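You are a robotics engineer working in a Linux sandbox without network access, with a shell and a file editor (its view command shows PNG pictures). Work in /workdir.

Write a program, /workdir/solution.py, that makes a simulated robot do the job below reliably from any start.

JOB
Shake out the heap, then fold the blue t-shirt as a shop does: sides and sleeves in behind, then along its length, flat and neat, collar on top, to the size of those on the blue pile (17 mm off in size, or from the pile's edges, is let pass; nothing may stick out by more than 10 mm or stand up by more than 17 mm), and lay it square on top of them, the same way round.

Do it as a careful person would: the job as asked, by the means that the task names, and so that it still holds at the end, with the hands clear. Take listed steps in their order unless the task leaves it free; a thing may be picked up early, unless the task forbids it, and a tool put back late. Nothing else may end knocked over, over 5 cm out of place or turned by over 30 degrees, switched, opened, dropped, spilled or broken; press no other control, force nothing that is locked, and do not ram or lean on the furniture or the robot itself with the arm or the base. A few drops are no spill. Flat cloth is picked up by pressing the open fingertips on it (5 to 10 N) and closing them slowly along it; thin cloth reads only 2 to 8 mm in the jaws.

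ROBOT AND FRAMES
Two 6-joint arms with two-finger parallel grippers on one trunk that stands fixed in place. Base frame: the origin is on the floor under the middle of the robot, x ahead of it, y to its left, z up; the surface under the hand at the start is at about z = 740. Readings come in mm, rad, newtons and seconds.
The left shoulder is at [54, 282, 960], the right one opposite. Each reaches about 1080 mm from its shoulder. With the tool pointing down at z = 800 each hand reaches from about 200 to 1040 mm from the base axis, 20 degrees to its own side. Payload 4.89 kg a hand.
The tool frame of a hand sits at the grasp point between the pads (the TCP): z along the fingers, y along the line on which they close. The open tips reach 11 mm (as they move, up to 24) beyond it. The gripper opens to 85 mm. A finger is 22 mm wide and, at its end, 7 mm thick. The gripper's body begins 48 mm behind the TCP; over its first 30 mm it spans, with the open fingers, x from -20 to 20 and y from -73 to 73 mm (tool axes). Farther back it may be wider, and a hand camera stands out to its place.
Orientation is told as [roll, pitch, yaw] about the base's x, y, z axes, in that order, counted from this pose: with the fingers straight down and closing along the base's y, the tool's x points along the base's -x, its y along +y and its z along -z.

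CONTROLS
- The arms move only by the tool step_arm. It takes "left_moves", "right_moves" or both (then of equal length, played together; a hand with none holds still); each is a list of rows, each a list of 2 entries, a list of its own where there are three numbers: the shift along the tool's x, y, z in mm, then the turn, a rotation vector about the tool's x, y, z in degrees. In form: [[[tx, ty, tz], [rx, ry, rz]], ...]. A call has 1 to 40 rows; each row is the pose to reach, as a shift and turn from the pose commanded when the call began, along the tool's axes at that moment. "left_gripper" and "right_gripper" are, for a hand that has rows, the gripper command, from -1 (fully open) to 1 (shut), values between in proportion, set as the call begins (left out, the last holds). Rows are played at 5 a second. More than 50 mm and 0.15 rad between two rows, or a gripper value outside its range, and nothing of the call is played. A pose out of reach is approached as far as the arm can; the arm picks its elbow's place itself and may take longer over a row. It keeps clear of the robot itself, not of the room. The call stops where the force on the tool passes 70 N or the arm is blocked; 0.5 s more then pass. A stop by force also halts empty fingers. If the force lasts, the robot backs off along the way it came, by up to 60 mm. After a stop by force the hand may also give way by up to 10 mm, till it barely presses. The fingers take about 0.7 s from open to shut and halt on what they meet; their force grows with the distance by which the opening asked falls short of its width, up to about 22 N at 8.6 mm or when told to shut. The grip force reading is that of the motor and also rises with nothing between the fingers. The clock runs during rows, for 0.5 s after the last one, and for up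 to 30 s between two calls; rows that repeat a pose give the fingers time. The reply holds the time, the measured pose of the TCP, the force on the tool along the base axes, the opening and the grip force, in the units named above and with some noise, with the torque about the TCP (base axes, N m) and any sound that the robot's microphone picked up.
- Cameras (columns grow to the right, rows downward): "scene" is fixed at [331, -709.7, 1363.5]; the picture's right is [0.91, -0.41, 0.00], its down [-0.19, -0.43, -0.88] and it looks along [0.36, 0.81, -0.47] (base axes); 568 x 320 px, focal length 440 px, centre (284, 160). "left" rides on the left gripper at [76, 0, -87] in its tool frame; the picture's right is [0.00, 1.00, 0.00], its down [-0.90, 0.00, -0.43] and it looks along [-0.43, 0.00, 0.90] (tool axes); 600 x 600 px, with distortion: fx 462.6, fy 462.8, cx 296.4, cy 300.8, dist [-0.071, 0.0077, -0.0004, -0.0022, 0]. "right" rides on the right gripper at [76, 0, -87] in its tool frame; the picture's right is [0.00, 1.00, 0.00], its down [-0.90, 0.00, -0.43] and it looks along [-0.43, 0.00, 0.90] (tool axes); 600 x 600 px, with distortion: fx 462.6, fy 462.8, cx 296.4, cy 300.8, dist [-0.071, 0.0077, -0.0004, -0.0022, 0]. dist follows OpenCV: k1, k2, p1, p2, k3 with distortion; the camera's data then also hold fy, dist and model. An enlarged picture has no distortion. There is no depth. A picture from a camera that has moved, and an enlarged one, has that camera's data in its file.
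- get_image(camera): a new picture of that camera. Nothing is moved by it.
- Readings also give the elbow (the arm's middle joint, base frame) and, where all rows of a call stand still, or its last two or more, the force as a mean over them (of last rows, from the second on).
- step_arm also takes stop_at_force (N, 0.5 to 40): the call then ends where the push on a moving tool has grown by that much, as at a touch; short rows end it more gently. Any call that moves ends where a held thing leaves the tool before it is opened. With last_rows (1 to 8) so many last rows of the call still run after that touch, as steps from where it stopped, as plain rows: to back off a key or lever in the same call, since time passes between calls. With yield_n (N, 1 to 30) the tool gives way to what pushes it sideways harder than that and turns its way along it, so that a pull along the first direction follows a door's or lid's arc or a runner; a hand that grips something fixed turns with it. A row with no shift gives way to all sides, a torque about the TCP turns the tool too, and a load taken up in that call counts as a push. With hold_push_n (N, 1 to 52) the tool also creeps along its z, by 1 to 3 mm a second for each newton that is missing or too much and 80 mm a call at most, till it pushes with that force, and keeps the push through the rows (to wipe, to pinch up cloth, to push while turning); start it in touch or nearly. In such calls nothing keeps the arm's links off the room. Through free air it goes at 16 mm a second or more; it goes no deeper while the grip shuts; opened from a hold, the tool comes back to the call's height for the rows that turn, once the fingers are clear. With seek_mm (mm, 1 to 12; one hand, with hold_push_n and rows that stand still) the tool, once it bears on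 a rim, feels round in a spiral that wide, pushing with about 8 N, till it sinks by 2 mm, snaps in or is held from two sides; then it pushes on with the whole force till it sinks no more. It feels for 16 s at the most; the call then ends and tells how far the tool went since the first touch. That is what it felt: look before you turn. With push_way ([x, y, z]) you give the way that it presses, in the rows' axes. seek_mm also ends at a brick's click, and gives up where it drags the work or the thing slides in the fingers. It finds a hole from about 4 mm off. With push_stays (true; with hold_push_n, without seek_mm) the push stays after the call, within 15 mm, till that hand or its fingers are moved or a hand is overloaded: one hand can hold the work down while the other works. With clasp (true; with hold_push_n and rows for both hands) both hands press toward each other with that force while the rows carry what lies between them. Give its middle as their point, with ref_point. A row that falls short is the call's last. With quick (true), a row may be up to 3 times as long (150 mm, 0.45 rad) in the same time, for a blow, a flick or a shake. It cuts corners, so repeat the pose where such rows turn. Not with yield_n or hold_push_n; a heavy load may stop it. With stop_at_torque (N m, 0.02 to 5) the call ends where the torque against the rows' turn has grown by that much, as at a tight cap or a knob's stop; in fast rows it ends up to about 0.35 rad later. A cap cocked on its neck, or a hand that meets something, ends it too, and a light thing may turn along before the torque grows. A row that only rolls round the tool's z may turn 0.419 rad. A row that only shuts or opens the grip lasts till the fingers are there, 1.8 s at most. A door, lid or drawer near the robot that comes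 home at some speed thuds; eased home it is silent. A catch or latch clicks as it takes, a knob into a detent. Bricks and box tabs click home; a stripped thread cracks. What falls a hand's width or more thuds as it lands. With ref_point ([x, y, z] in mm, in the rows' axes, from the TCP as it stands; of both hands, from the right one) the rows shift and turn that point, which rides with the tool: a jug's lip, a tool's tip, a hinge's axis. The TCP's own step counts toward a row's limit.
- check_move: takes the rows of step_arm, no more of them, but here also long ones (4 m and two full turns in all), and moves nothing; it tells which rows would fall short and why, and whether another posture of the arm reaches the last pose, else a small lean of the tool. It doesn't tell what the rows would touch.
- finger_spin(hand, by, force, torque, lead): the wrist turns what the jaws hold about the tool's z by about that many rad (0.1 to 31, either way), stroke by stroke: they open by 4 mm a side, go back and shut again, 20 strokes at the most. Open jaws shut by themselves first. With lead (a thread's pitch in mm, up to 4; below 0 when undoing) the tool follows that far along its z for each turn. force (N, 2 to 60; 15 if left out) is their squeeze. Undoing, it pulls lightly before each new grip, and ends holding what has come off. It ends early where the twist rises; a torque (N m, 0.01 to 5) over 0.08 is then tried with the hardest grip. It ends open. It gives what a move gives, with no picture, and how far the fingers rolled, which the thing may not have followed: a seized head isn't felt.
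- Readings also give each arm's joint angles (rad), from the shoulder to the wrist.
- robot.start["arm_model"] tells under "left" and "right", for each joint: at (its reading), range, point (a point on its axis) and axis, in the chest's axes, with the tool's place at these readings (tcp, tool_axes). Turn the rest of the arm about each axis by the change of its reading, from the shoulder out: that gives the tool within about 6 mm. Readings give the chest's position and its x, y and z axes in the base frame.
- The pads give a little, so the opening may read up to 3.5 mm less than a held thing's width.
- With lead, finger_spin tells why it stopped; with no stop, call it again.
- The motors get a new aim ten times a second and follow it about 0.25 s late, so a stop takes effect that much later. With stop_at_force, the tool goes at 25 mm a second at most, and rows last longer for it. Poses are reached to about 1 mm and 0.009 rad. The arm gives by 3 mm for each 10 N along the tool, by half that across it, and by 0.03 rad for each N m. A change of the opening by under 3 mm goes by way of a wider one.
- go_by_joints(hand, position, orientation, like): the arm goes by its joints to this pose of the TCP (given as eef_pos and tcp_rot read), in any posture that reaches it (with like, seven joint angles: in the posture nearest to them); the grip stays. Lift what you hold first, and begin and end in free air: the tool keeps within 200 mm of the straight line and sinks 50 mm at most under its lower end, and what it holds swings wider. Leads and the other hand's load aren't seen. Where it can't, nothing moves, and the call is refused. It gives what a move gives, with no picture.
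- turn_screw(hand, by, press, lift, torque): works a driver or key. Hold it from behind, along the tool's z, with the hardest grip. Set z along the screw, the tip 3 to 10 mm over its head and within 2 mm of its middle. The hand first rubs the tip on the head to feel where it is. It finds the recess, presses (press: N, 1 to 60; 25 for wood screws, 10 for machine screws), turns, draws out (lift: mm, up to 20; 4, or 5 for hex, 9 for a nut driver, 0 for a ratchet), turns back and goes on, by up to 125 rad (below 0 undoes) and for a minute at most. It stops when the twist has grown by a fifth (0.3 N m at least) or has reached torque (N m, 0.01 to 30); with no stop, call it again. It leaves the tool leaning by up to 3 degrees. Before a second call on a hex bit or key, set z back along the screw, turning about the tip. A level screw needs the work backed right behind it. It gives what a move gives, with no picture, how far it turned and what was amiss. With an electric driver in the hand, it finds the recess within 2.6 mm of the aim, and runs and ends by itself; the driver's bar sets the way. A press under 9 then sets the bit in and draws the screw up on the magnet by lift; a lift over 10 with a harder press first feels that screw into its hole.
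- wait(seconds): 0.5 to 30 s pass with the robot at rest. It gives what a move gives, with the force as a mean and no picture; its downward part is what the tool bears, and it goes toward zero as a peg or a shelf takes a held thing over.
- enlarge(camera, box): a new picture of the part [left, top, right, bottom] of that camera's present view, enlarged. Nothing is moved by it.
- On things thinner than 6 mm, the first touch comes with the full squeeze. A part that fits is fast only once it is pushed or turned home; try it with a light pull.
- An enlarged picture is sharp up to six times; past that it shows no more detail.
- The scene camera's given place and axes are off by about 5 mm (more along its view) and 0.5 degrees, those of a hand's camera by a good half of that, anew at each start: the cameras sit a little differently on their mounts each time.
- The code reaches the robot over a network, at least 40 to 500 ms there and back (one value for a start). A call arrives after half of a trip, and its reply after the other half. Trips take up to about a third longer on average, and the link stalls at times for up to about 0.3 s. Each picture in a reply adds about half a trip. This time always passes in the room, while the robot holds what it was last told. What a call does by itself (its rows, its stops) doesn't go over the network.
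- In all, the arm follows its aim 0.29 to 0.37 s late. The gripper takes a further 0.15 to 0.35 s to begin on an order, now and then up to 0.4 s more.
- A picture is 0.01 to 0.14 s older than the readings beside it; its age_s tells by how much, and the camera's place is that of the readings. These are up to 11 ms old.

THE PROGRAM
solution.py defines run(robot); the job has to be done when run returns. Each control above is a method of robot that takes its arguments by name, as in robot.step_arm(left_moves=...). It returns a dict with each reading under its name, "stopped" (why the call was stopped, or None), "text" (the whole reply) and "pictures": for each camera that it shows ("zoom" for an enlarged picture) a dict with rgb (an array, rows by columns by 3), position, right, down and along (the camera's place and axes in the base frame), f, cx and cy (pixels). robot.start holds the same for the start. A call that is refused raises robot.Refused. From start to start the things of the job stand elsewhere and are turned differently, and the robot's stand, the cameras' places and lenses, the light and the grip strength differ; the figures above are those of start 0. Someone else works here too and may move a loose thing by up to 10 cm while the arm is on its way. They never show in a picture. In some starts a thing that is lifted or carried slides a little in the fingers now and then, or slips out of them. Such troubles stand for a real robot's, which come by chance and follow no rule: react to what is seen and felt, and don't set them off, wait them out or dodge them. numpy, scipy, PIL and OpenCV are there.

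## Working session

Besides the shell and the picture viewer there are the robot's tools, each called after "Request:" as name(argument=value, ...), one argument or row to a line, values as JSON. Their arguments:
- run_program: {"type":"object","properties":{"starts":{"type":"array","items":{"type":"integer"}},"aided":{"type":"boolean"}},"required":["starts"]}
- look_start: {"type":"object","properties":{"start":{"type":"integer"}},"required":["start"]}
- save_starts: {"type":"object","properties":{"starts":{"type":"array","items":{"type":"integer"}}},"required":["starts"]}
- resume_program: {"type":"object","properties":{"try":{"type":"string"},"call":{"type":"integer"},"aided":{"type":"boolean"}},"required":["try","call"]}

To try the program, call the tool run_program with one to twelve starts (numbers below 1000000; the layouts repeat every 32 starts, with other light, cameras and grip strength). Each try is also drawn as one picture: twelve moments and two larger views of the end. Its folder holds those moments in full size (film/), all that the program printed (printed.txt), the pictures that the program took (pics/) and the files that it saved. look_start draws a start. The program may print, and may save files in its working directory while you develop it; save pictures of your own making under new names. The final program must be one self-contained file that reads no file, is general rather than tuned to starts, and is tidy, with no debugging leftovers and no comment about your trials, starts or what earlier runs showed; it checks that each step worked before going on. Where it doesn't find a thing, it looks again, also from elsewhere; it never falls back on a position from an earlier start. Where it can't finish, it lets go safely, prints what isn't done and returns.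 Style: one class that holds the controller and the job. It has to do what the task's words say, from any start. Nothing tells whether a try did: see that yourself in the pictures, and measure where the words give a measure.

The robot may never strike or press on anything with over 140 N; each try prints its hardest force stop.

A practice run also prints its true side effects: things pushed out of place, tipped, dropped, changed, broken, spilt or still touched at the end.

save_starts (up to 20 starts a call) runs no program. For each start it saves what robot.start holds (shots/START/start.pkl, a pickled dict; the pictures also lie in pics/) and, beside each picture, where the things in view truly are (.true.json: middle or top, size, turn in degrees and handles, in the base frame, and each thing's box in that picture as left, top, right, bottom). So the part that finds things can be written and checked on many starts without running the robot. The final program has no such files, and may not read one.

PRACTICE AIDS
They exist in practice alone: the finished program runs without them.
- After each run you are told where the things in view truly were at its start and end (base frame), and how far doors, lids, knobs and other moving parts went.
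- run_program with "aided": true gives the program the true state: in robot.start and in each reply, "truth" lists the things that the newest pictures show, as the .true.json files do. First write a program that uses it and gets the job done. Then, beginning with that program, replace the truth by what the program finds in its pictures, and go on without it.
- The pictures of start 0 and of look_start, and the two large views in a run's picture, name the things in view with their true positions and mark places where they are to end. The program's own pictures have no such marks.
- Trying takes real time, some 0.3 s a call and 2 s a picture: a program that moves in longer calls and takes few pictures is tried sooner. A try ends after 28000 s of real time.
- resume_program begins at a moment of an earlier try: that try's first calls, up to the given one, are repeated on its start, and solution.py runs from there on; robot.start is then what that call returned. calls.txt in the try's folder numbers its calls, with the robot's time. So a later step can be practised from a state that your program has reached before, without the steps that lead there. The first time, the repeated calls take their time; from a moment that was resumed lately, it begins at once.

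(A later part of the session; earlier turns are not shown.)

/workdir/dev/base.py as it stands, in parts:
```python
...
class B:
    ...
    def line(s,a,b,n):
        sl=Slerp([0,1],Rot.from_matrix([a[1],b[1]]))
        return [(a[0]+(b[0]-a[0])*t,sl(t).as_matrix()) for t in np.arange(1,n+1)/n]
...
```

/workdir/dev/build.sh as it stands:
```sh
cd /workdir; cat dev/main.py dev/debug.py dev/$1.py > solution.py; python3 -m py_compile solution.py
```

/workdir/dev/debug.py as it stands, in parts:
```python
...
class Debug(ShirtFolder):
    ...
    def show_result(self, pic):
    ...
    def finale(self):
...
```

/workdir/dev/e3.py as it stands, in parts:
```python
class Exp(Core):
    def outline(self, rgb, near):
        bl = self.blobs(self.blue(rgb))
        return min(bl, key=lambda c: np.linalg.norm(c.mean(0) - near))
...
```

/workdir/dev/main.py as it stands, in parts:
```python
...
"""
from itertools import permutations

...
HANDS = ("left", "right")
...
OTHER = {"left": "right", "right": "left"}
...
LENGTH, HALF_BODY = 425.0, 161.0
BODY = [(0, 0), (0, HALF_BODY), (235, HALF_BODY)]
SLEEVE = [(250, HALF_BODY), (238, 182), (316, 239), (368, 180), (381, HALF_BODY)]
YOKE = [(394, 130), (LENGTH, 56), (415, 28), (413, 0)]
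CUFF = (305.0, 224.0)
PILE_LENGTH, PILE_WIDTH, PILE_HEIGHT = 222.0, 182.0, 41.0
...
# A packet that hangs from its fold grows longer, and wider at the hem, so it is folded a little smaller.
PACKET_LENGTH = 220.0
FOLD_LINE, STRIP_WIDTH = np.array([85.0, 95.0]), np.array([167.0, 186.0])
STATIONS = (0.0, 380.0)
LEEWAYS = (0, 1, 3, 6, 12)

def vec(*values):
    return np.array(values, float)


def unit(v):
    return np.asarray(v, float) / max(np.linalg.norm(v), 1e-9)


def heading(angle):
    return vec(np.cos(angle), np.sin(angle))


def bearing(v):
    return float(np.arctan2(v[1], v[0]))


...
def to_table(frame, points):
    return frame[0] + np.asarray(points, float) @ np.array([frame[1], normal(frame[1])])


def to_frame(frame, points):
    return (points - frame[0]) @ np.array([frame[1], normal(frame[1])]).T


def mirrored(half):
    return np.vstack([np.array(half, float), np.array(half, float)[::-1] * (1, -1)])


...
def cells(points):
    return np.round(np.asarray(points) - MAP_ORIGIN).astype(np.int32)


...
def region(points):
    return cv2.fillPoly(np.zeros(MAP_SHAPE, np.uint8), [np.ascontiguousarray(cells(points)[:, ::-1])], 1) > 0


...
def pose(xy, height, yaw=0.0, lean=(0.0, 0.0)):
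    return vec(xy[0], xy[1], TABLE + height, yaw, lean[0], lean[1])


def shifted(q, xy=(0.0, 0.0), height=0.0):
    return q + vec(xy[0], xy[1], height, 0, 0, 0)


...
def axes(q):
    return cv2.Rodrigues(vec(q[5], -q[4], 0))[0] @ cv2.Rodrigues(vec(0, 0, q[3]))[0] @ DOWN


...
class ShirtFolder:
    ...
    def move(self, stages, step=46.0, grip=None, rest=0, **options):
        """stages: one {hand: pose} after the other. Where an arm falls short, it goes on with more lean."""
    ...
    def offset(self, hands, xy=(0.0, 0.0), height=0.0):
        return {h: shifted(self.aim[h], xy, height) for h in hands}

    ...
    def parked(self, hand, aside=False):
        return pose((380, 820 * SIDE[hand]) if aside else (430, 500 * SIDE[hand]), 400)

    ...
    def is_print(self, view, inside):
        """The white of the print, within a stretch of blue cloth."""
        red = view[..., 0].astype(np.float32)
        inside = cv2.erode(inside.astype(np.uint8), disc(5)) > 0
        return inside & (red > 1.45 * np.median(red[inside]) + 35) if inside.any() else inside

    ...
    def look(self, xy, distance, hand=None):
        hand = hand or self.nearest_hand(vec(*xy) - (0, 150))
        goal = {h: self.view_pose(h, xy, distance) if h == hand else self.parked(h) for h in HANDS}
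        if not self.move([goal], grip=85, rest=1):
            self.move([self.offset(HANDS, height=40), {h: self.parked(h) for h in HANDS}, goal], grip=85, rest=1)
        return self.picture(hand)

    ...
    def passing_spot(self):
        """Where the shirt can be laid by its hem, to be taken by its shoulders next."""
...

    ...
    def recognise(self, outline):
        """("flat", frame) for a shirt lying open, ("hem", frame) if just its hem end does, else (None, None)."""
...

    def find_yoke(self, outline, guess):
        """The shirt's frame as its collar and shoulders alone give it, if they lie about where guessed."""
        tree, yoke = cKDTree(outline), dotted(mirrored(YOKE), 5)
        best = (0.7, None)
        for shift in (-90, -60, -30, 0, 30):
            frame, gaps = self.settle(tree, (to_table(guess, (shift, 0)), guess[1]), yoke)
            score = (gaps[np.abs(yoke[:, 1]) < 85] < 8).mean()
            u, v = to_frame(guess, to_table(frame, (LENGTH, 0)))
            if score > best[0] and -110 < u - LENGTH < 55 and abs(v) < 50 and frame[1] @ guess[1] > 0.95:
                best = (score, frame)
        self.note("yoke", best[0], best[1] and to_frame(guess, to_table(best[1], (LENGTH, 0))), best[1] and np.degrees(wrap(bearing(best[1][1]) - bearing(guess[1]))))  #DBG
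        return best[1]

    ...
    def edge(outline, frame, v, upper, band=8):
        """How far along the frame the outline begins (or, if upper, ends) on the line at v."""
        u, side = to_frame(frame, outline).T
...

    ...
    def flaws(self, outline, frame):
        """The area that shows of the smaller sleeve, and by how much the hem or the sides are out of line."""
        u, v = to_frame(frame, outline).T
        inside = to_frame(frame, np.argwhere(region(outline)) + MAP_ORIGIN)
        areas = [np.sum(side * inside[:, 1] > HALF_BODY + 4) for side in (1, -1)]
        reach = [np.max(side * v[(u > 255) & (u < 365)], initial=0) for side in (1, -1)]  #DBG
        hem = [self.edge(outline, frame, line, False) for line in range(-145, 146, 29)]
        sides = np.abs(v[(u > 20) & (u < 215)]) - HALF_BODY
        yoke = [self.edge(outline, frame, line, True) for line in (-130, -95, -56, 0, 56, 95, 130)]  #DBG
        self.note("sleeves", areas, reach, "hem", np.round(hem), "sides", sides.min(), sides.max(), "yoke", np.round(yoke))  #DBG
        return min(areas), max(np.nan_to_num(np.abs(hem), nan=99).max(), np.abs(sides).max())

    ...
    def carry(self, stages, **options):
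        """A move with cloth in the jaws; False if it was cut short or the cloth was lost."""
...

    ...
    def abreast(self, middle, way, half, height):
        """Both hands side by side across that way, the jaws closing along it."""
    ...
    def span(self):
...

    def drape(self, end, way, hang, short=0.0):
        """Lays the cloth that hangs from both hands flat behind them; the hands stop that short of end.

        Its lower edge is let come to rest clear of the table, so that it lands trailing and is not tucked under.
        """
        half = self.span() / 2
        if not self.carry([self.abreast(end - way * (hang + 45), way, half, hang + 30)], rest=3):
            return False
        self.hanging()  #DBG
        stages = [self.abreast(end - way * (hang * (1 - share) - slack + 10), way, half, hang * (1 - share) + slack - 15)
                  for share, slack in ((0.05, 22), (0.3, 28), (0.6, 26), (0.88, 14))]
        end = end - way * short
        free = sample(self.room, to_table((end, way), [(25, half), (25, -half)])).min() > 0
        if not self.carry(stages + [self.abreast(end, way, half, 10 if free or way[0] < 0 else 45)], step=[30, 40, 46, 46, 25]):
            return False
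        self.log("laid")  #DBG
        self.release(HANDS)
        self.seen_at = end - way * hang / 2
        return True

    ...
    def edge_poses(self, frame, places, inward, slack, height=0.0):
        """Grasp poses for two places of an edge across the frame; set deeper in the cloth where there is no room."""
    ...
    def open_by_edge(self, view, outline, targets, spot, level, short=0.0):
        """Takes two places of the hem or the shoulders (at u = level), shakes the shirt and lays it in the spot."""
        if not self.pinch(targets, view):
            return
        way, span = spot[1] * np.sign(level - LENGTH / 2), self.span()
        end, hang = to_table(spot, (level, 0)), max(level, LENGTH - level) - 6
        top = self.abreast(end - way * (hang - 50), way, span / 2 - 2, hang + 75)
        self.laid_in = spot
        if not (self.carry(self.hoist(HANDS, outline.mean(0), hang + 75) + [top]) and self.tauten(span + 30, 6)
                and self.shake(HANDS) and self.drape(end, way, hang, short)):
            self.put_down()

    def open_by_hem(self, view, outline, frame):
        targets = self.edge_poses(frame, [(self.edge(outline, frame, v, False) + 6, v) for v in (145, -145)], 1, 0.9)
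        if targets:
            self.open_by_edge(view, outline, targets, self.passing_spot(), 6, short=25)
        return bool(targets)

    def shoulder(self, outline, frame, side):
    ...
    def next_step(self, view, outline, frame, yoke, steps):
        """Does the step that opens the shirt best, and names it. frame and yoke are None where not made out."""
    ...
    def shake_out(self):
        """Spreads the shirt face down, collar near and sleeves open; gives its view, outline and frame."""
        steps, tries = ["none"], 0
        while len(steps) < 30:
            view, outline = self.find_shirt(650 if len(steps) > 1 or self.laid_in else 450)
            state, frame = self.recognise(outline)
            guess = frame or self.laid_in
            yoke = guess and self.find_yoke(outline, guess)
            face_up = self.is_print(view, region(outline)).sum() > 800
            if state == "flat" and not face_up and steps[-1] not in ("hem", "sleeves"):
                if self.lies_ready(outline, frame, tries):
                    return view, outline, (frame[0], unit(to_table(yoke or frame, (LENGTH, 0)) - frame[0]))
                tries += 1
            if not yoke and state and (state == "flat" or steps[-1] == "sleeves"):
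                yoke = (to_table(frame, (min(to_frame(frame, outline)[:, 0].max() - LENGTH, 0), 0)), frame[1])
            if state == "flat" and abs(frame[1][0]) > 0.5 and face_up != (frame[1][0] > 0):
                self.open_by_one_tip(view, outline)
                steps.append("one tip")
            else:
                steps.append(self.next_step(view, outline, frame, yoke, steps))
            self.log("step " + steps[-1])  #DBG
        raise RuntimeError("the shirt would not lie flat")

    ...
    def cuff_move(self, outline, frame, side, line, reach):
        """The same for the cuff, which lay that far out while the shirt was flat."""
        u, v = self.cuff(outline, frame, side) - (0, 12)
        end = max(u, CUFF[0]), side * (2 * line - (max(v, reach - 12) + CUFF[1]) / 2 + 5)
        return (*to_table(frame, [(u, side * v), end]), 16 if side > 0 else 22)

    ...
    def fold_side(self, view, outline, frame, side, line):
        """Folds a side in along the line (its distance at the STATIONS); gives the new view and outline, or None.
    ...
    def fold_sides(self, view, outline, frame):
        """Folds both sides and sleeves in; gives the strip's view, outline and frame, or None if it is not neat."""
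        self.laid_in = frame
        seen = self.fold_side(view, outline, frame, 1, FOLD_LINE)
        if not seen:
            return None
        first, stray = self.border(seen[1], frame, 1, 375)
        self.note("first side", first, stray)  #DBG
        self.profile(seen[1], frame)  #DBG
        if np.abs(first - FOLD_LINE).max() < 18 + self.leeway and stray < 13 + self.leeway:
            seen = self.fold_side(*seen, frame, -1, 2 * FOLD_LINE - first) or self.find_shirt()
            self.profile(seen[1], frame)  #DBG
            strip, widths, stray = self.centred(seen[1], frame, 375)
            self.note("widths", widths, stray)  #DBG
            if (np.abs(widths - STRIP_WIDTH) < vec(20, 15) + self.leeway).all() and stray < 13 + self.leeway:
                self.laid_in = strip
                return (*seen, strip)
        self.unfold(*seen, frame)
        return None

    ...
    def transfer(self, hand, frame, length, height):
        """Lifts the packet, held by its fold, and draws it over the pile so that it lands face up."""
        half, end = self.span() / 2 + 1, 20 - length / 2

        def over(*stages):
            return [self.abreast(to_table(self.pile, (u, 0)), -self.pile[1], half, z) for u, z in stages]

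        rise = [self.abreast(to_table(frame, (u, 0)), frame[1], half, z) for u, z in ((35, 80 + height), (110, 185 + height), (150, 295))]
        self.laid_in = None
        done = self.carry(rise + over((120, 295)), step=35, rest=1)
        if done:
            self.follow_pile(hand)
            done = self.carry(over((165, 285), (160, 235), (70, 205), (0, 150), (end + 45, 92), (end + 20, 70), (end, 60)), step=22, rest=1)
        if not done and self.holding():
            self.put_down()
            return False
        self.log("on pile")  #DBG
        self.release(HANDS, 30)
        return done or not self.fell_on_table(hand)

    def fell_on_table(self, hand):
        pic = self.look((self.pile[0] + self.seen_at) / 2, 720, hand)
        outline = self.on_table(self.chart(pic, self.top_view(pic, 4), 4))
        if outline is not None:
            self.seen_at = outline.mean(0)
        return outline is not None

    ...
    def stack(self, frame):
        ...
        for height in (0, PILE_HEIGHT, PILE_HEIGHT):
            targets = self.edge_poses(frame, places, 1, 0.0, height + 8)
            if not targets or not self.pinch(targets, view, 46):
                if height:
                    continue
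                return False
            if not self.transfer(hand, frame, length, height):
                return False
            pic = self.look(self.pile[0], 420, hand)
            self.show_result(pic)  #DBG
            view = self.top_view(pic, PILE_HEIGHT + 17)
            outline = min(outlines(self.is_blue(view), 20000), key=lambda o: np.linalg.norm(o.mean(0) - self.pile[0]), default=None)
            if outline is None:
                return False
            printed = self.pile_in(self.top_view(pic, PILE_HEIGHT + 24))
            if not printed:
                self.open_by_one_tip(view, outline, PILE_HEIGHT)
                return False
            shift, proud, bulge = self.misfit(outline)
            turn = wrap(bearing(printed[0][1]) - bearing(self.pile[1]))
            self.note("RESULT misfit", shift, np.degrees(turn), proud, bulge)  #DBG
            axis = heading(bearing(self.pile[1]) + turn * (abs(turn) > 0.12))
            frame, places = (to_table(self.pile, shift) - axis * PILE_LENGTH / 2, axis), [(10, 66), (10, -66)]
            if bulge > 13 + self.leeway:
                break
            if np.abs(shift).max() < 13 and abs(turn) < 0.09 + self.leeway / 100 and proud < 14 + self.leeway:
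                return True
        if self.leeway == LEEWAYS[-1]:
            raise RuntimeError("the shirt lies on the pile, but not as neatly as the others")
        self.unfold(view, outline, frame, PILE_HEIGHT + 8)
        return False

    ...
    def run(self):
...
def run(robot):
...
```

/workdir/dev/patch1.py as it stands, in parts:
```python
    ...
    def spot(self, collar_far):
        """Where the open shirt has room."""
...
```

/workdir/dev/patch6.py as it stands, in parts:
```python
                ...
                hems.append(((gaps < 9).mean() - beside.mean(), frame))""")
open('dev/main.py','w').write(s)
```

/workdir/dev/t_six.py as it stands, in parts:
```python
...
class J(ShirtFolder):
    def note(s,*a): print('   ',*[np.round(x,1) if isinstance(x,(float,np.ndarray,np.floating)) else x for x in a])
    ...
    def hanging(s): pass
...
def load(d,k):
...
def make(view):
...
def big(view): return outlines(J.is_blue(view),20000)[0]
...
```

View /workdir/view/m.png

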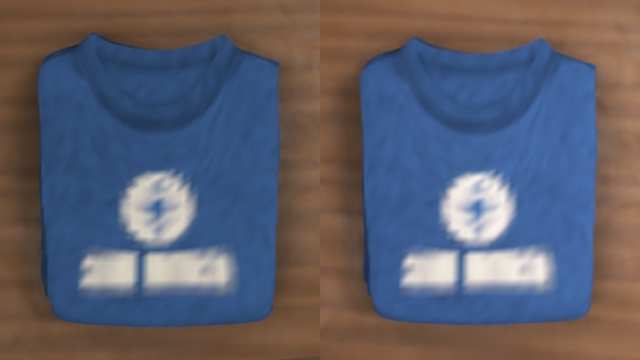

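```bash
cd /workdir; for r in 024 025 026; do for f in runs/${r}_start*/log.txt; do grep -A4 "finale from" $f | grep -E "t-shirt" | tr '\n' ' ' | sed -E 's/ +/ /g' | cut -c1-260; echo; done; done | grep -v '^$' | head -14; python3 - <<'E'
import json,glob
f=sorted(glob.glob('/workdir/shots/*/pics/*scene*.true.json'))[0]
for t in json.load(open(f)) if isinstance(json.load(open(f)),list) else json.load(open(f)).values():
    if 'shirt' in str(t): print(t)
E
ls runs/026_start129; tail -5 runs/026_start129/printed.txt
```

```text
 blue t-shirt [419.0, -295.0, 744.0] None None folded blue t-shirt37 [370.0, 79.0, 771.0] [189.0, 229.0, 21.0] -87.0 folded blue t-shirt36 [382.0, 85.0, 750.0] [189.0, 229.0, 21.0] -89.0 
 blue t-shirt [421.0, -38.0, 794.0] None None folded blue t-shirt37 [436.0, -42.0, 771.0] [189.0, 229.0, 21.0] -84.0 folded blue t-shirt36 [448.0, -33.0, 750.0] [189.0, 229.0, 21.0] -86.0 
 blue t-shirt [405.0, -10.0, 795.0] None None folded blue t-shirt37 [422.0, -15.0, 771.0] [189.0, 229.0, 21.0] -92.0 folded blue t-shirt36 [431.0, -18.0, 750.0] [189.0, 229.0, 21.0] -91.0 
 blue t-shirt [463.0, -53.0, 795.0] None None folded blue t-shirt37 [466.0, -56.0, 771.0] [189.0, 229.0, 21.0] -98.0 folded blue t-shirt36 [477.0, -62.0, 750.0] [189.0, 229.0, 21.0] -100.0 
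 blue t-shirt [547.0, -447.0, 744.0] None None folded blue t-shirt37 [462.0, -110.0, 771.0] [189.0, 229.0, 21.0] -100.0 folded blue t-shirt36 [472.0, -113.0, 750.0] [189.0, 229.0, 21.0] -103.0 
 blue t-shirt [414.0, 196.0, 794.0] None None folded blue t-shirt37 [424.0, 197.0, 771.0] [189.0, 229.0, 21.0] -73.0 folded blue t-shirt36 [433.0, 208.0, 750.0] [189.0, 229.0, 21.0] -75.0 
 blue t-shirt [350.0, 40.0, 793.0] None None folded blue t-shirt37 [362.0, 30.0, 771.0] [189.0, 229.0, 21.0] -91.0 folded blue t-shirt36 [372.0, 34.0, 750.0] [189.0, 229.0, 21.0] -93.0 
 blue t-shirt [571.0, -349.0, 762.0] None None folded blue t-shirt37 [380.0, -3.0, 771.0] [189.0, 229.0, 21.0] -82.0 folded blue t-shirt36 [389.0, 5.0, 750.0] [189.0, 229.0, 21.0] -83.0 
 blue t-shirt [483.0, -4.0, 747.0] None None folded blue t-shirt37 [419.0, 333.0, 771.0] [189.0, 229.0, 21.0] -84.0 folded blue t-shirt36 [430.0, 340.0, 750.0] [189.0, 229.0, 21.0] -83.0 
 blue t-shirt [367.0, -31.0, 794.0] None None folded blue t-shirt37 [378.0, -34.0, 771.0] [189.0, 229.0, 21.0] -91.0 folded blue t-shirt36 [388.0, -32.0, 750.0] [189.0, 229.0, 21.0] -93.0 
 blue t-shirt [516.0, -270.0, 744.0] None None folded blue t-shirt37 [474.0, 84.0, 771.0] [189.0, 229.0, 21.0] -104.0 folded blue t-shirt36 [484.0, 84.0, 750.0] [189.0, 229.0, 21.0] -107.0 
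 blue t-shirt [424.0, -37.0, 794.0] None None folded blue t-shirt37 [437.0, -39.0, 771.0] [189.0, 229.0, 21.0] -90.0 folded blue t-shirt36 [446.0, -39.0, 750.0] [189.0, 229.0, 21.0] -92.0 
 blue t-shirt [497.0, -440.0, 747.0] None None folded blue t-shirt37 [407.0, -61.0, 771.0] [189.0, 229.0, 21.0] -92.0 folded blue t-shirt36 [417.0, -61.0, 750.0] [189.0, 229.0, 21.0] -95.0 
 blue t-shirt [404.0, 194.0, 797.0] None None folded blue t-shirt37 [424.0, 197.0, 771.0] [189.0, 229.0, 21.0] -73.0 folded blue t-shirt36 [433.0, 208.0, 750.0] [189.0, 229.0, 21.0] -75.0 
[{'name': 'blue t-shirt', 'centre': [725.0, -27.0, 768.0], 'corners': [[639.0, 56.0, 753.0], [704.0, -137.0, 751.0], [839.0, -82.0, 747.0], [735.0, 72.0, 778.0]], 'top_z': 813.0, 'own_corners': [[663.0, -6.0, 742.0], [687.0, -94.0, 742.0], [716.0, -123.0, 741.0], [686.0, 58.0, 741.0]], 'lies_open': 0.2, 'neck': [824.0, -53.0, 742.0], 'box': [270, 203, 376, 276]}, {'name': 'three-legged press stand', 'centre': [588.0, 325.0, 787.0], 'size': [150.0, 159.0, 94.0], 'yaw': -90.0, 'tilt': 0, 'foot_top_z': [740.0, 834.0], 'box': [186, 148, 243, 200]}, {'name': 'brass press cap', 'centre': [574.0, 175.0, 757.0], 'size': [60.0, 60.0, 34.0], 'yaw': 90.0, 'tilt': 0, 'foot_top_z': [740.0, 774.0], 'box': [215, 198, 240, 220]}, {'name': 'steel piston', 'centre': [659.0, 180.0, 755.0], 'size': [44.0, 44.0, 30.0], 'yaw': 90.0, 'tilt': 0, 'foot_top_z': [740.0, 770.0], 'box': [250, 192, 267, 209]}, {'name': 'leaflet', 'centre': [833.0, 325.0, 873.0], 'size': [420.0, 193.0, 265.0], 'yaw': -90.0, 'tilt': 0, 'foot_top_z': [740.0, 1005.0], 'box': [241, 59, 362, 207]}, {'name': 'press crank', 'centre': [484.0, 176.0, 765.0], 'size': [93.0, 24.0, 50.0], 'yaw': -90.0, 'tilt': 0, 'foot_top_z': [740.0, 790.0], 'box': [182, 207, 199, 232]},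 {'name': 'threaded spindle', 'centre': [394.0, 200.0, 796.0], 'size': [24.0, 24.0, 97.0], 'yaw': 90.0, 'tilt': 0, 'foot_top_z': [748.0, 845.0], 'box': [142, 187, 153, 214]}, {'name': 'brass thumb nut', 'centre': [474.0, 385.0, 747.0], 'size': [25.0, 25.0, 15.0], 'yaw': 90.0, 'tilt': 0, 'foot_top_z': [740.0, 755.0], 'box': [165, 175, 175, 184]}, {'name': 'wide-holed die', 'centre': [394.0, 279.0, 763.0], 'size': [51.0, 51.0, 3.0], 'yaw': 90.0, 'tilt': 0, 'foot_top_z': [762.0, 765.0], 'box': [135, 195, 156, 206]}, {'name': 'rice dough roll', 'centre': [509.0, 480.0, 771.0], 'size': [41.0, 41.0, 55.0], 'yaw': 90.0, 'tilt': 0, 'foot_top_z': [744.0, 799.0], 'box': [166, 145, 182, 166]}, {'name': 'fine-holed die', 'centre': [394.0, 361.0, 763.0], 'size': [51.0, 51.0, 3.0], 'yaw': 90.0, 'tilt': 0, 'foot_top_z': [762.0, 765.0], 'box': [131, 179, 151, 190]}, {'name': 'wooden die board', 'centre': [394.0, 325.0, 758.0], 'size': [300.0, 60.0, 36.0], 'yaw': -90.0, 'tilt': 0, 'foot_top_z': [740.0, 776.0], 'box': [125, 170, 167, 233]}, {'name': 'small steel saucer', 'centre': [509.0, 480.0, 745.0], 'size': [86.0, 82.0, 10.0], 'yaw': 90.0, 'tilt': 0, 'foot_top_z': [740.0, 750.0], 'box': [160, 156, 190, 170]}, {'name': 'star die', 'centre': [394.0, 443.0, 763.0], 'size': [51.0, 51.0, 3.0], 'yaw': 90.0, 'tilt': 0, 'foot_top_z': [762.0, 765.0], 'box': [127, 166, 146, 176]}, {'name': 'red tea towel', 'centre': [809.0, -341.0, 760.0], 'corners': [[767.0, -450.0, 759.0], [822.0, -477.0, 757.0], [863.0, -201.0, 756.0], [818.0, -196.0, 741.0]], 'top_z': 794.0, 'own_corners': [[735.0, -352.0, 741.0], [830.0, -455.0, 741.0], [864.0, -275.0, 767.0], [818.0, -196.0, 741.0]], 'lies_open': 0.19, 'box': [395, 270, 479, 320]}, {'name': 'tiffin fork', 'centre': [456.0, 618.0, 811.0], 'size': [3.0, 22.0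, 130.0], 'yaw': -90.0, 'tilt': 2, 'foot_top_z': [746.0, 876.0], 'box': [140, 110, 150, 140]}]
calls.txt
film
film.png
log.txt
pics
printed.txt
solution.py
survey00.png
top01.png
top02.png
top03.png
top04.png
top05.png
top06.png
top07.png
top08.png
top09.png
top10.png
```

```bash
cd /workdir; head -12 dev/patch6.py; cat > dev/patch7.py <<'E'
s=open('dev/main_v7.py').read()
def rep(a,b,n=1):
    global s
    assert s.count(a)==n,(s.count(a),a)
    s=s.replace(a,b)
rep("from itertools import permutations","from itertools import permutations, product")
rep('''PACKET_LENGTH = 220.0
FOLD_LINE, STRIP_WIDTH = np.array([85.0, 95.0]), np.array([167.0, 186.0])
STATIONS = (0.0, 380.0)
''','''PACKET_LENGTH = 217.0
# Measures across the shirt are given at two stations: the hem and the shoulders.
STATIONS = (0.0, 380.0)
FIRST_FOLD, FOLDS_APART, STRIP_WIDTH = np.array([88.0, 101.0]), np.array([170.0, 190.0]), np.array([167.0, 186.0])
''')
# drape
rep('''    def drape(self, end, way, hang, short=0.0):
        """Lays the cloth that hangs from both hands flat behind them; the hands stop that short of end.

        Its lower edge is let come to rest clear of the table, so that it lands trailing and is not tucked under.
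        """
        half = self.span() / 2
        if not self.carry([self.abreast(end - way * (hang + 45), way, half, hang + 30)], rest=3):
            return False
        self.hanging()  #DBG
''','''    def drape(self, end, way, hang, short=0.0, hem_first=False):
        """Lays the cloth that hangs from both hands flat behind them; the hands stop that short of end.

        A hem is let come to rest clear of the table, so that it lands trailing and is not tucked under.
        """
        half = self.span() / 2
        back, up, rest = (45, 30, 3) if hem_first else (35, 8, 0)
        if not self.carry([self.abreast(end - way * (hang + back), way, half, hang + up)], rest=rest):
            return False
''')
rep('''        self.laid_in = spot
''','''        self.laid_in = (to_table(spot, (short, 0)), spot[1])
''')
rep("self.drape(end, way, hang, short))","self.drape(end, way, hang, short, hem_first=level > LENGTH / 2))")
rep('''        targets = self.edge_poses(frame, [(self.edge(outline, frame, v, False) + 6, v) for v in (145, -145)], 1, 0.9)
        if targets:
            self.open_by_edge(view, outline, targets, self.passing_spot(), 6, short=25)
        return bool(targets)
''','''        """Opens the shirt by its hem, taken as near to the corners as there is room."""
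        for pair in sorted(product((145, 120, 95), (-145, -120, -95)), key=lambda pair: pair[1] - pair[0]):
            targets = self.edge_poses(frame, [(self.edge(outline, frame, v, False) + 6, v) for v in pair], 1, 0.9)
            if targets:
                self.note("hem at", pair)  #DBG
                self.open_by_edge(view, outline, targets, self.passing_spot(), 6, short=25)
                return True
        return False
''')
# recognition
rep('''    def find_yoke(self, outline, guess):''','''    def as_laid(self, outline):
        """The frame of a shirt that lies at full length where it was laid, though its sides curl in; else None."""
        u, v = to_frame(self.laid_in, outline).T
        if np.ptp(u) < 385 or abs(u.min()) > 60 or np.ptp(v[u < u.min() + 80]) < 230:
            return None
        hem = np.nanmedian([self.edge(outline, self.laid_in, line, False) for line in range(-100, 101, 25)])
        return to_table(self.laid_in, (hem, v.mean())), self.laid_in[1]

    def toward_neck(self, outline, frame):
        """The frame turned to pass midway between the collar's two points, which stand out of the outline."""
        top = np.float32(np.nan_to_num([self.edge(outline, frame, v, True, 2) for v in range(-120, 121, 2)]))
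        proud = (cv2.GaussianBlur(top, (0, 0), 1.2) - cv2.GaussianBlur(top, (0, 0), 5)).ravel()
        middles = np.arange(-12, 13)
        v = 2 * middles[(proud[middles + 34] + proud[middles + 86]).argmax()]
        self.note("neck at", v)  #DBG
        return frame[0], unit(to_table(frame, (LENGTH, v)) - frame[0])

    def find_yoke(self, outline, guess):''')
rep('''        return min(areas), max(np.nan_to_num(np.abs(hem), nan=99).max(), np.abs(sides).max())''',
    '''        return min(areas), max(np.nan_to_num(np.abs(hem), nan=99).max(), sides.max(), -sides.min() - 9)''')
rep('''            guess = frame or self.laid_in
            yoke = guess and self.find_yoke(outline, guess)
            face_up = self.is_print(view, region(outline)).sum() > 800
''','''            face_up = self.is_print(view, region(outline)).sum() > 800
            if not frame and self.laid_in and steps[-1] in ("hem", "sleeves", "shoulders"):
                frame = self.as_laid(outline)
                self.note("as laid", bool(frame))  #DBG
            guess = frame or self.laid_in
            yoke = self.find_yoke(outline, guess) if guess and (state == "flat" or not face_up) else None
''')
rep("return view, outline, (frame[0], unit(to_table(yoke or frame, (LENGTH, 0)) - frame[0]))","return view, outline, self.toward_neck(outline, frame)")
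rep('''if not yoke and state and (state == "flat" or steps[-1] == "sleeves"):''','''if frame and not yoke and (state == "flat" or steps[-1] == "sleeves"):''')
rep("while len(steps) < 30:","while len(steps) < 25:")
# folds
rep('''        end = max(u, CUFF[0]), side * (2 * line - (max(v, reach - 12) + CUFF[1]) / 2 + 5)
''','''        out = max(v, reach - 12)
        end = max(u, CUFF[0]), side * (2 * line - min(out, (out + CUFF[1]) / 2) + 5)
''')
rep("self.fold_side(view, outline, frame, 1, FOLD_LINE)","self.fold_side(view, outline, frame, 1, FIRST_FOLD)")
rep("np.abs(first - FOLD_LINE).max() < 18 + self.leeway","np.abs(first - FOLDS_APART / 2).max() < 18 + self.leeway")
rep("2 * FOLD_LINE - first","FOLDS_APART - first")
rep("half, end = self.span() / 2 + 1, 20 - length / 2","half, end = self.span() / 2 + 1, 18 - length / 2")
# pat
rep('''    def fell_on_table(self, hand):''','''    def pat(self, hand):
        """Presses the packet down with the open fingertips where the sleeves lie under it."""
        for u, opening in ((48, 85), (22, 85), (-4, 85), (35, 38), (8, 38)):
            over = pose(to_table(self.pile, (u, 0)), PILE_HEIGHT + 42, bearing(self.pile[1]))
            if not self.move([self.offset(HANDS, height=8), {hand: over, OTHER[hand]: self.parked(OTHER[hand])}], grip=opening):
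                return
            self.move([{hand: shifted(over, height=-50)}], step=8, stop_at_force=8)
            self.log("pat")  #DBG
            self.move([{hand: over}])

    def fell_on_table(self, hand):''')
rep('''            pic = self.look(self.pile[0], 420, hand)
            self.show_result(pic)  #DBG
''','''            self.show_result(self.look(self.pile[0], 420, hand))  #DBG
            self.pat(hand)
            pic = self.look(self.pile[0], 420, hand)
            self.show_result(pic)  #DBG
''')
rep('''            if bulge > 13 + self.leeway:
''','''            if bulge > 13 + self.leeway or abs(to_frame(frame, printed[0][0])[1]) > 22 + self.leeway:
''')
open('dev/main.py','w').write(s)
E
python3 dev/patch7.py; cat > dev/m1.py <<'E'
def main(job):
    log = job.log
    t0 = job.state["time_s"]
    def limited(tag):
        log(tag)
        if tag.startswith("step") and job.state["time_s"] > t0 + 380: raise RuntimeError("time")
    job.log = limited
    job.run()
    job.finale()
E
cat dev/mock.py; grep -n "def move" -A16 dev/main.py | head -5
```

```text
s=open('dev/main_v6.py').read()
def rep(a,b):
    global s
    assert s.count(a)==1,(s.count(a),a)
    s=s.replace(a,b)
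def between(a,b,new):
    global s
    i=s.index(a); j=s.index(b,i); s=s[:i]+new+s[j:]
rep("np.array([82.0, 91.0]), np.array([163.0, 180.0])","np.array([85.0, 95.0]), np.array([167.0, 186.0])")
rep("PILE_LENGTH, PILE_WIDTH, PILE_HEIGHT = 222.0, 182.0, 41.0","PILE_LENGTH, PILE_WIDTH, PILE_HEIGHT = 222.0, 182.0, 41.0")
rep("STATIONS = (0.0, 380.0)\n","STATIONS = (0.0, 380.0)\nLEEWAYS = (0, 1, 3, 6, 12)\n")

"""Kinematic stand-in: checks row limits and shows stored top views."""
import sys,os,pickle,json,cv2,numpy as np
from scipy.spatial.transform import Rotation as R
sys.path.insert(0,'/workdir/dev'); from off import load
DOWN=np.diag([-1.,1,-1])
class Refused(Exception): pass
class Mock:
    Refused=Refused
    def __init__(s,world):
        s.start=pickle.load(open('/workdir/shots/9/start.pkl','rb')); s.st=dict(s.start); s.world=world; s.t=0; s.rel=0
        s.P={h:np.array(s.start[h+'_eef_pos'],float) for h in('left','right')}; s.F={h:DOWN.copy() for h in s.P}; s.yaw={h:0. for h in s.P}
    def step_arm(s,**k):
        st=dict(s.st); st['stopped']=None; st['text']=''; rel=False
        for h in s.P:
            if h+'_moves' not in k: continue
            rows=k[h+'_moves']; assert 1<=len(rows)<=40
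            p0,F0=s.P[h].copy(),s.F[h].copy(); lim=3 if k.get('quick') else 1
            if 'stop_at_force' in k: rows=rows[:max(1,len(rows)-1)]
            for t,r in rows:
                p=p0+F0@np.array(t); F=F0@R.from_rotvec(r,degrees=True).as_matrix()
                d=R.from_matrix(F@s.F[h].T).as_rotvec()
                assert np.linalg.norm(p-s.P[h])<=50*lim and np.linalg.norm(d)<=.15*lim,(h,np.linalg.norm(p-s.P[h]),d)
                s.yaw[h]+=d[2]; s.P[h],s.F[h]=p,F
            st[h+'_eef_pos']=s.P[h].tolist(); st[h+'_tcp_rot']=R.from_matrix(s.F[h]@DOWN.T).as_euler('xyz').tolist()
            st[h+'_joint angles']=[0]*6+[s.yaw[h]*(1 if h=='left' else -1)]
            st[h+'_ft_force']=[0,0,6 if 'hold_push_n' in k else 0]
            if h+'_gripper' in k:
                w=max(3,(1-k[h+'_gripper'])*42.5)
                if st[h+'_grip_width']<5<w: rel=True
                st[h+'_grip_width']=w; st[h+'_finger_force']=20
        s.rel+=rel; s.t+=.2*len(rows)+.8; st['time_s']=s.t
        if 'stop_at_force' in k: st['stopped']='touch'
        s.st=st; return st
    def get_image(s,camera):
        F,P=s.F[camera],s.P[camera]
        pic=dict(position=P+F@[76,0,-87],right=F@[0,1,0],down=F@[-.902,0,-.431],along=F@[-.431,0,.902],f=462.6,cx=296.4,cy=300.8)
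        v,u=np.indices((600,600)); d=((u-pic['cx'])/pic['f'])[...,None]*pic['right']+((v-pic['cy'])/pic['f'])[...,None]*pic['down']+pic['along']
        def hit(z):
            g=pic['position']+d*((z-pic['position'][2])/d[...,2])[...,None]; return (g[...,1]+1100).astype('f4'),(g[...,0]-100).astype('f4')
        low,high=s.world(s.rel)
        a=cv2.remap(low,*hit(744),cv2.INTER_LINEAR); b=cv2.remap(high,*hit(778),cv2.INTER_LINEAR)
        pic['rgb']=np.where(cv2.erode(b,np.ones((3,3)))>0,b,a)
        return dict(s.st,pictures={camera:pic})
231:    def move(self, stages, step=46.0, grip=None, rest=0, **options):
232-        """stages: one {hand: pose} after the other. Where an arm falls short, it goes on with more lean."""
233-        hands = list(stages[0])
234-        paths = self.between({h: [stage[h] for stage in stages] for h in hands}, step)
235-        rows = [dict(zip(hands, row)) for row in zip(*paths.values())]
```

```bash
cd /workdir; python3 - <<'E'
s=open('dev/patch7.py').read()
s=s.replace("[self.offset(HANDS, height=8), {hand: over, OTHER[hand]: self.parked(OTHER[hand])}], grip=opening)","[{hand: over}], grip=opening)")
open('dev/patch7.py','w').write(s)
E
python3 dev/patch7.py; cat > dev/t_seven.py <<'E'
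import sys; sys.path.insert(0,'dev')
from t_six import *
ims=[]
for s,k,last in ((135,3,'hem'),(141,3,'hem'),(133,10,'hem'),(128,3,'hem'),(135,6,'hem'),(135,11,'hem'),(133,3,'tips'),(141,5,'hem')):
    d=f'runs/026_start{s}'; L=open(d+'/log.txt').read(); view=load(d,k); ol=big(view); j=make(view); j.log=lambda *a:None
    m=re.search(r"'collar far': \(\[([-\d.]+), ([-\d.]+)\], (-?\d+)\)",L); spot=(vec(float(m[1]),float(m[2])),heading(np.radians(float(m[3])))); j.laid_in=(to_table(spot,(25,0)),spot[1])
    m=re.search(r'survey pile \[\s*([-\d.]+)\s+([-\d.]+)\s*\] ([-\d.]+)',L); j.pile=(vec(float(m[1]),float(m[2])),heading(np.radians(float(m[3]))))
    got=[]; j.pinch=lambda t,*a,**k:(got.append(t),True)[1]; j.holding=lambda h=HANDS:list(h)
    state,frame=j.recognise(ol)
    if not frame and last=='hem': frame=j.as_laid(ol)
    guess=frame or j.laid_in; yoke=j.find_yoke(ol,guess)
    print(s,k,state,bool(frame),bool(yoke),j.next_step(view,ol,frame,yoke,['none',last]))
    im=view[...,::-1].copy()
    if frame: cv2.polylines(im,[cells(to_table(frame,mirrored(BODY+SLEEVE+YOKE)))[:,::-1].copy()],1,(0,0,255),1)
    for q in got[0].values():
        p=cells(q[:2]); y=axes(q)[:2,1]*18; cv2.line(im,tuple((p-y).astype(int)[::-1].tolist()),tuple((p+y).astype(int)[::-1].tolist()),(0,255,255),3)
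    c=cells(ol.mean(0)); ims.append(cv2.resize(cv2.copyMakeBorder(im,300,300,300,300,0)[c[0]+20:c[0]+580,c[1]+20:c[1]+580],(340,340)))
j.pile=(vec(400,-50),heading(.2)); j.pat('right'); print(j.toward_neck(big(load('runs/026_start132',5)),j.recognise(big(load('runs/026_start132',5)))[1]))
cv2.imwrite('view/m.png',np.vstack([np.hstack(ims[:4]),np.hstack(ims[4:])]))
E
python3 dev/t_seven.py
```

```text
    fit 0.5 0.7
    yoke 0.7 None None
    cuffs [331.1 207.2 347.6 190.4] True
135 3 None True False sleeves
    fit 0.5 0.7
    yoke 0.7 None None
    cuffs [332.5 188.9 324.4 168.5] True
141 3 None True False sleeves
    fit 0.6 0.6
    yoke 0.7 None None
133 10 None False False tips
    fit 0.5 0.7
    yoke 0.7 None None
    cuffs [318.  205.8 350.  160.2] True
128 3 None True False sleeves
    fit 0.6 0.6
    yoke 0.9 [412.4   5.3] -2.8
    cuffs [313.3 204.2 358.7 190.3] True
135 6 None True True sleeves
    fit 0.6 0.7
    yoke 1.0 [425.9  -7.9] -5.0
    cuffs [265.1 210.9 368.6 166.3] True
135 11 None True True sleeves
    fit 0.3 1.0
    yoke 0.7 None None
    hem at (120, -145)
133 3 hem True False hem
    fit 0.3 0.7
    yoke 0.8 [391.6  -5. ] -14.3
    shoulders [ 391.8  115.   384.9 -145. ]
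141 5 None True True shoulders
    fit 1.0 1.0
    neck at 8
(array([ 680.05244018, -390.14380581]), array([-0.97469853, -0.22352353]))
```

View /workdir/view/m.png

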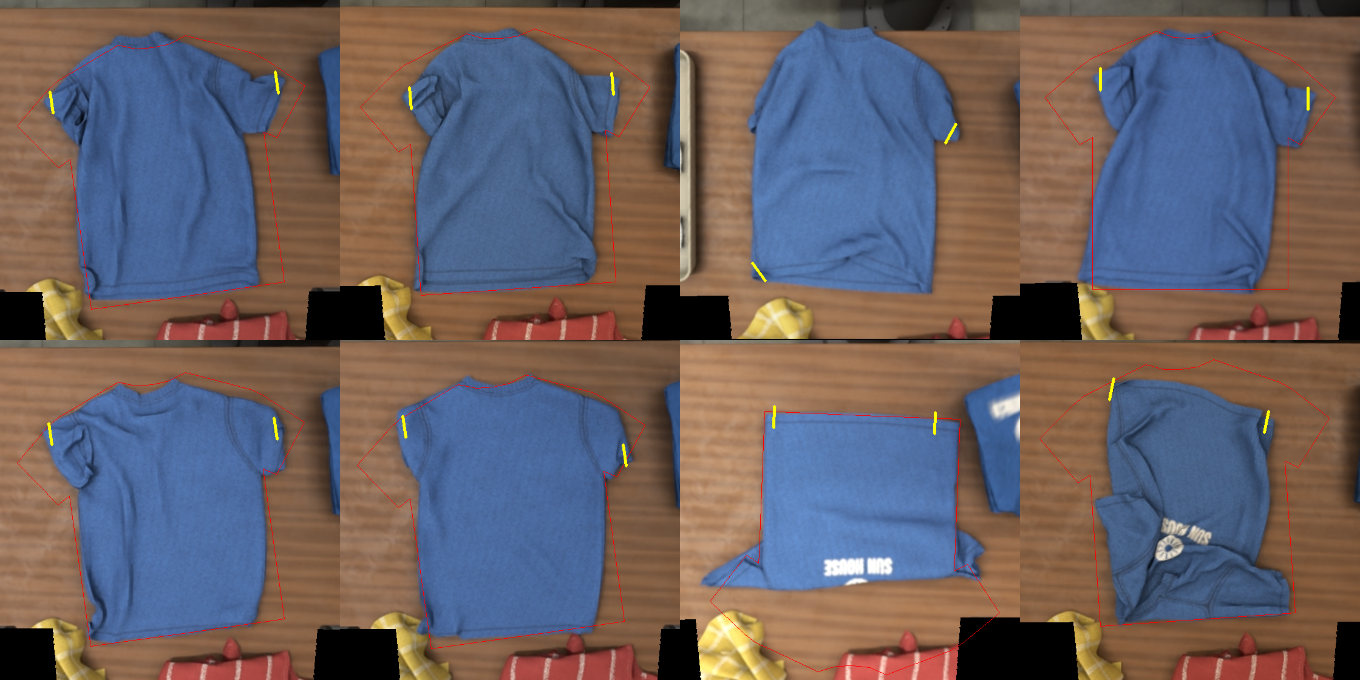

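```bash
cd /workdir; grep -E "survey pile|laid" runs/026_start133/log.txt | cut -c1-250 | sed -E 's/F\[[^]]*\]//g'; python3 - <<'E'
import sys; sys.path.insert(0,'dev')
from t_six import *
ol=big(load('runs/026_start133',10)); print(ol.min(0),ol.max(0))
E
```

```text
    survey pile [421.56 194.64] 17.64 shirt [705.34 291.29] {'collar near': ([684.0, -44.0], -156), 'collar far': ([700.0, -52.0], -160), 'open': ([284.0, -132.0], 0)}
[53s r549 c23] laid l:[634, 105, 10] L0.00  w3.0 g27.5 r:[632, -369, 6] L0.00  w2.3 g26.4
[99s r979 c45] laid l:[635, 106, 9] L0.00  w3.7 g26.3 r:[639, -366, 10] L0.00  w3.5 g19.0
[146s r1509 c67] laid l:[651, 112, 11] L0.00  w4.4 g19.7 r:[647, -368, 6] L0.00  w2.3 g26.9
[241s r3015 c109] laid l:[646, -36, 13] L0.04  w5.4 g16.4 r:[650, -220, 11] L0.04  w3.5 g22.3
[276s r3523 c127] laid l:[611, 88, 9] L0.00  w3.4 g26.7 r:[732, -185, 8] L0.00  w4.1 g26.6
[321s r4030 c148] laid l:[641, 54, 6] L0.00  w4.5 g26.6 r:[644, -312, 13] L0.00  w3.4 g17.4
[367s r4350 c170] laid l:[647, 111, 8] L0.00  w2.9 g26.4 r:[647, -369, 9] L0.00  w3.1 g27.1
[400s r4546 c186] laid l:[682, -50, 8] L0.00  w1.8 g27.1 r:[641, -333, 7] L0.00  w3.0 g27.0
[450s r5083 c207] laid l:[656, 53, 11] L0.00  w5.3 g27.3 r:[655, -315, 13] L0.00  w7.0 g13.7
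[484s r5266 c225] laid l:[682, -34, 6] L0.00  w2.5 g27.5 r:[638, -350, 6] L0.00  w2.2 g26.7
[ 240. -346.] [688.   2.]
```

```bash
cd /workdir; sed -i 's/if not frame and self.laid_in and steps\[-1\] in/if not frame and not face_up and self.laid_in and steps[-1] in/' dev/patch7.py; python3 dev/patch7.py; grep -n "not face_up" dev/main.py; grep -n FOLD_LINE dev/main.py; bash dev/build.sh m1; python3 -m pyflakes solution.py 2>/dev/null | head
```

```text
946:            if not frame and not face_up and self.laid_in and steps[-1] in ("hem", "sleeves", "shoulders"):
950:            yoke = self.find_yoke(outline, guess) if guess and (state == "flat" or not face_up) else None
951:            if state == "flat" and not face_up and steps[-1] not in ("hem", "sleeves"):
```

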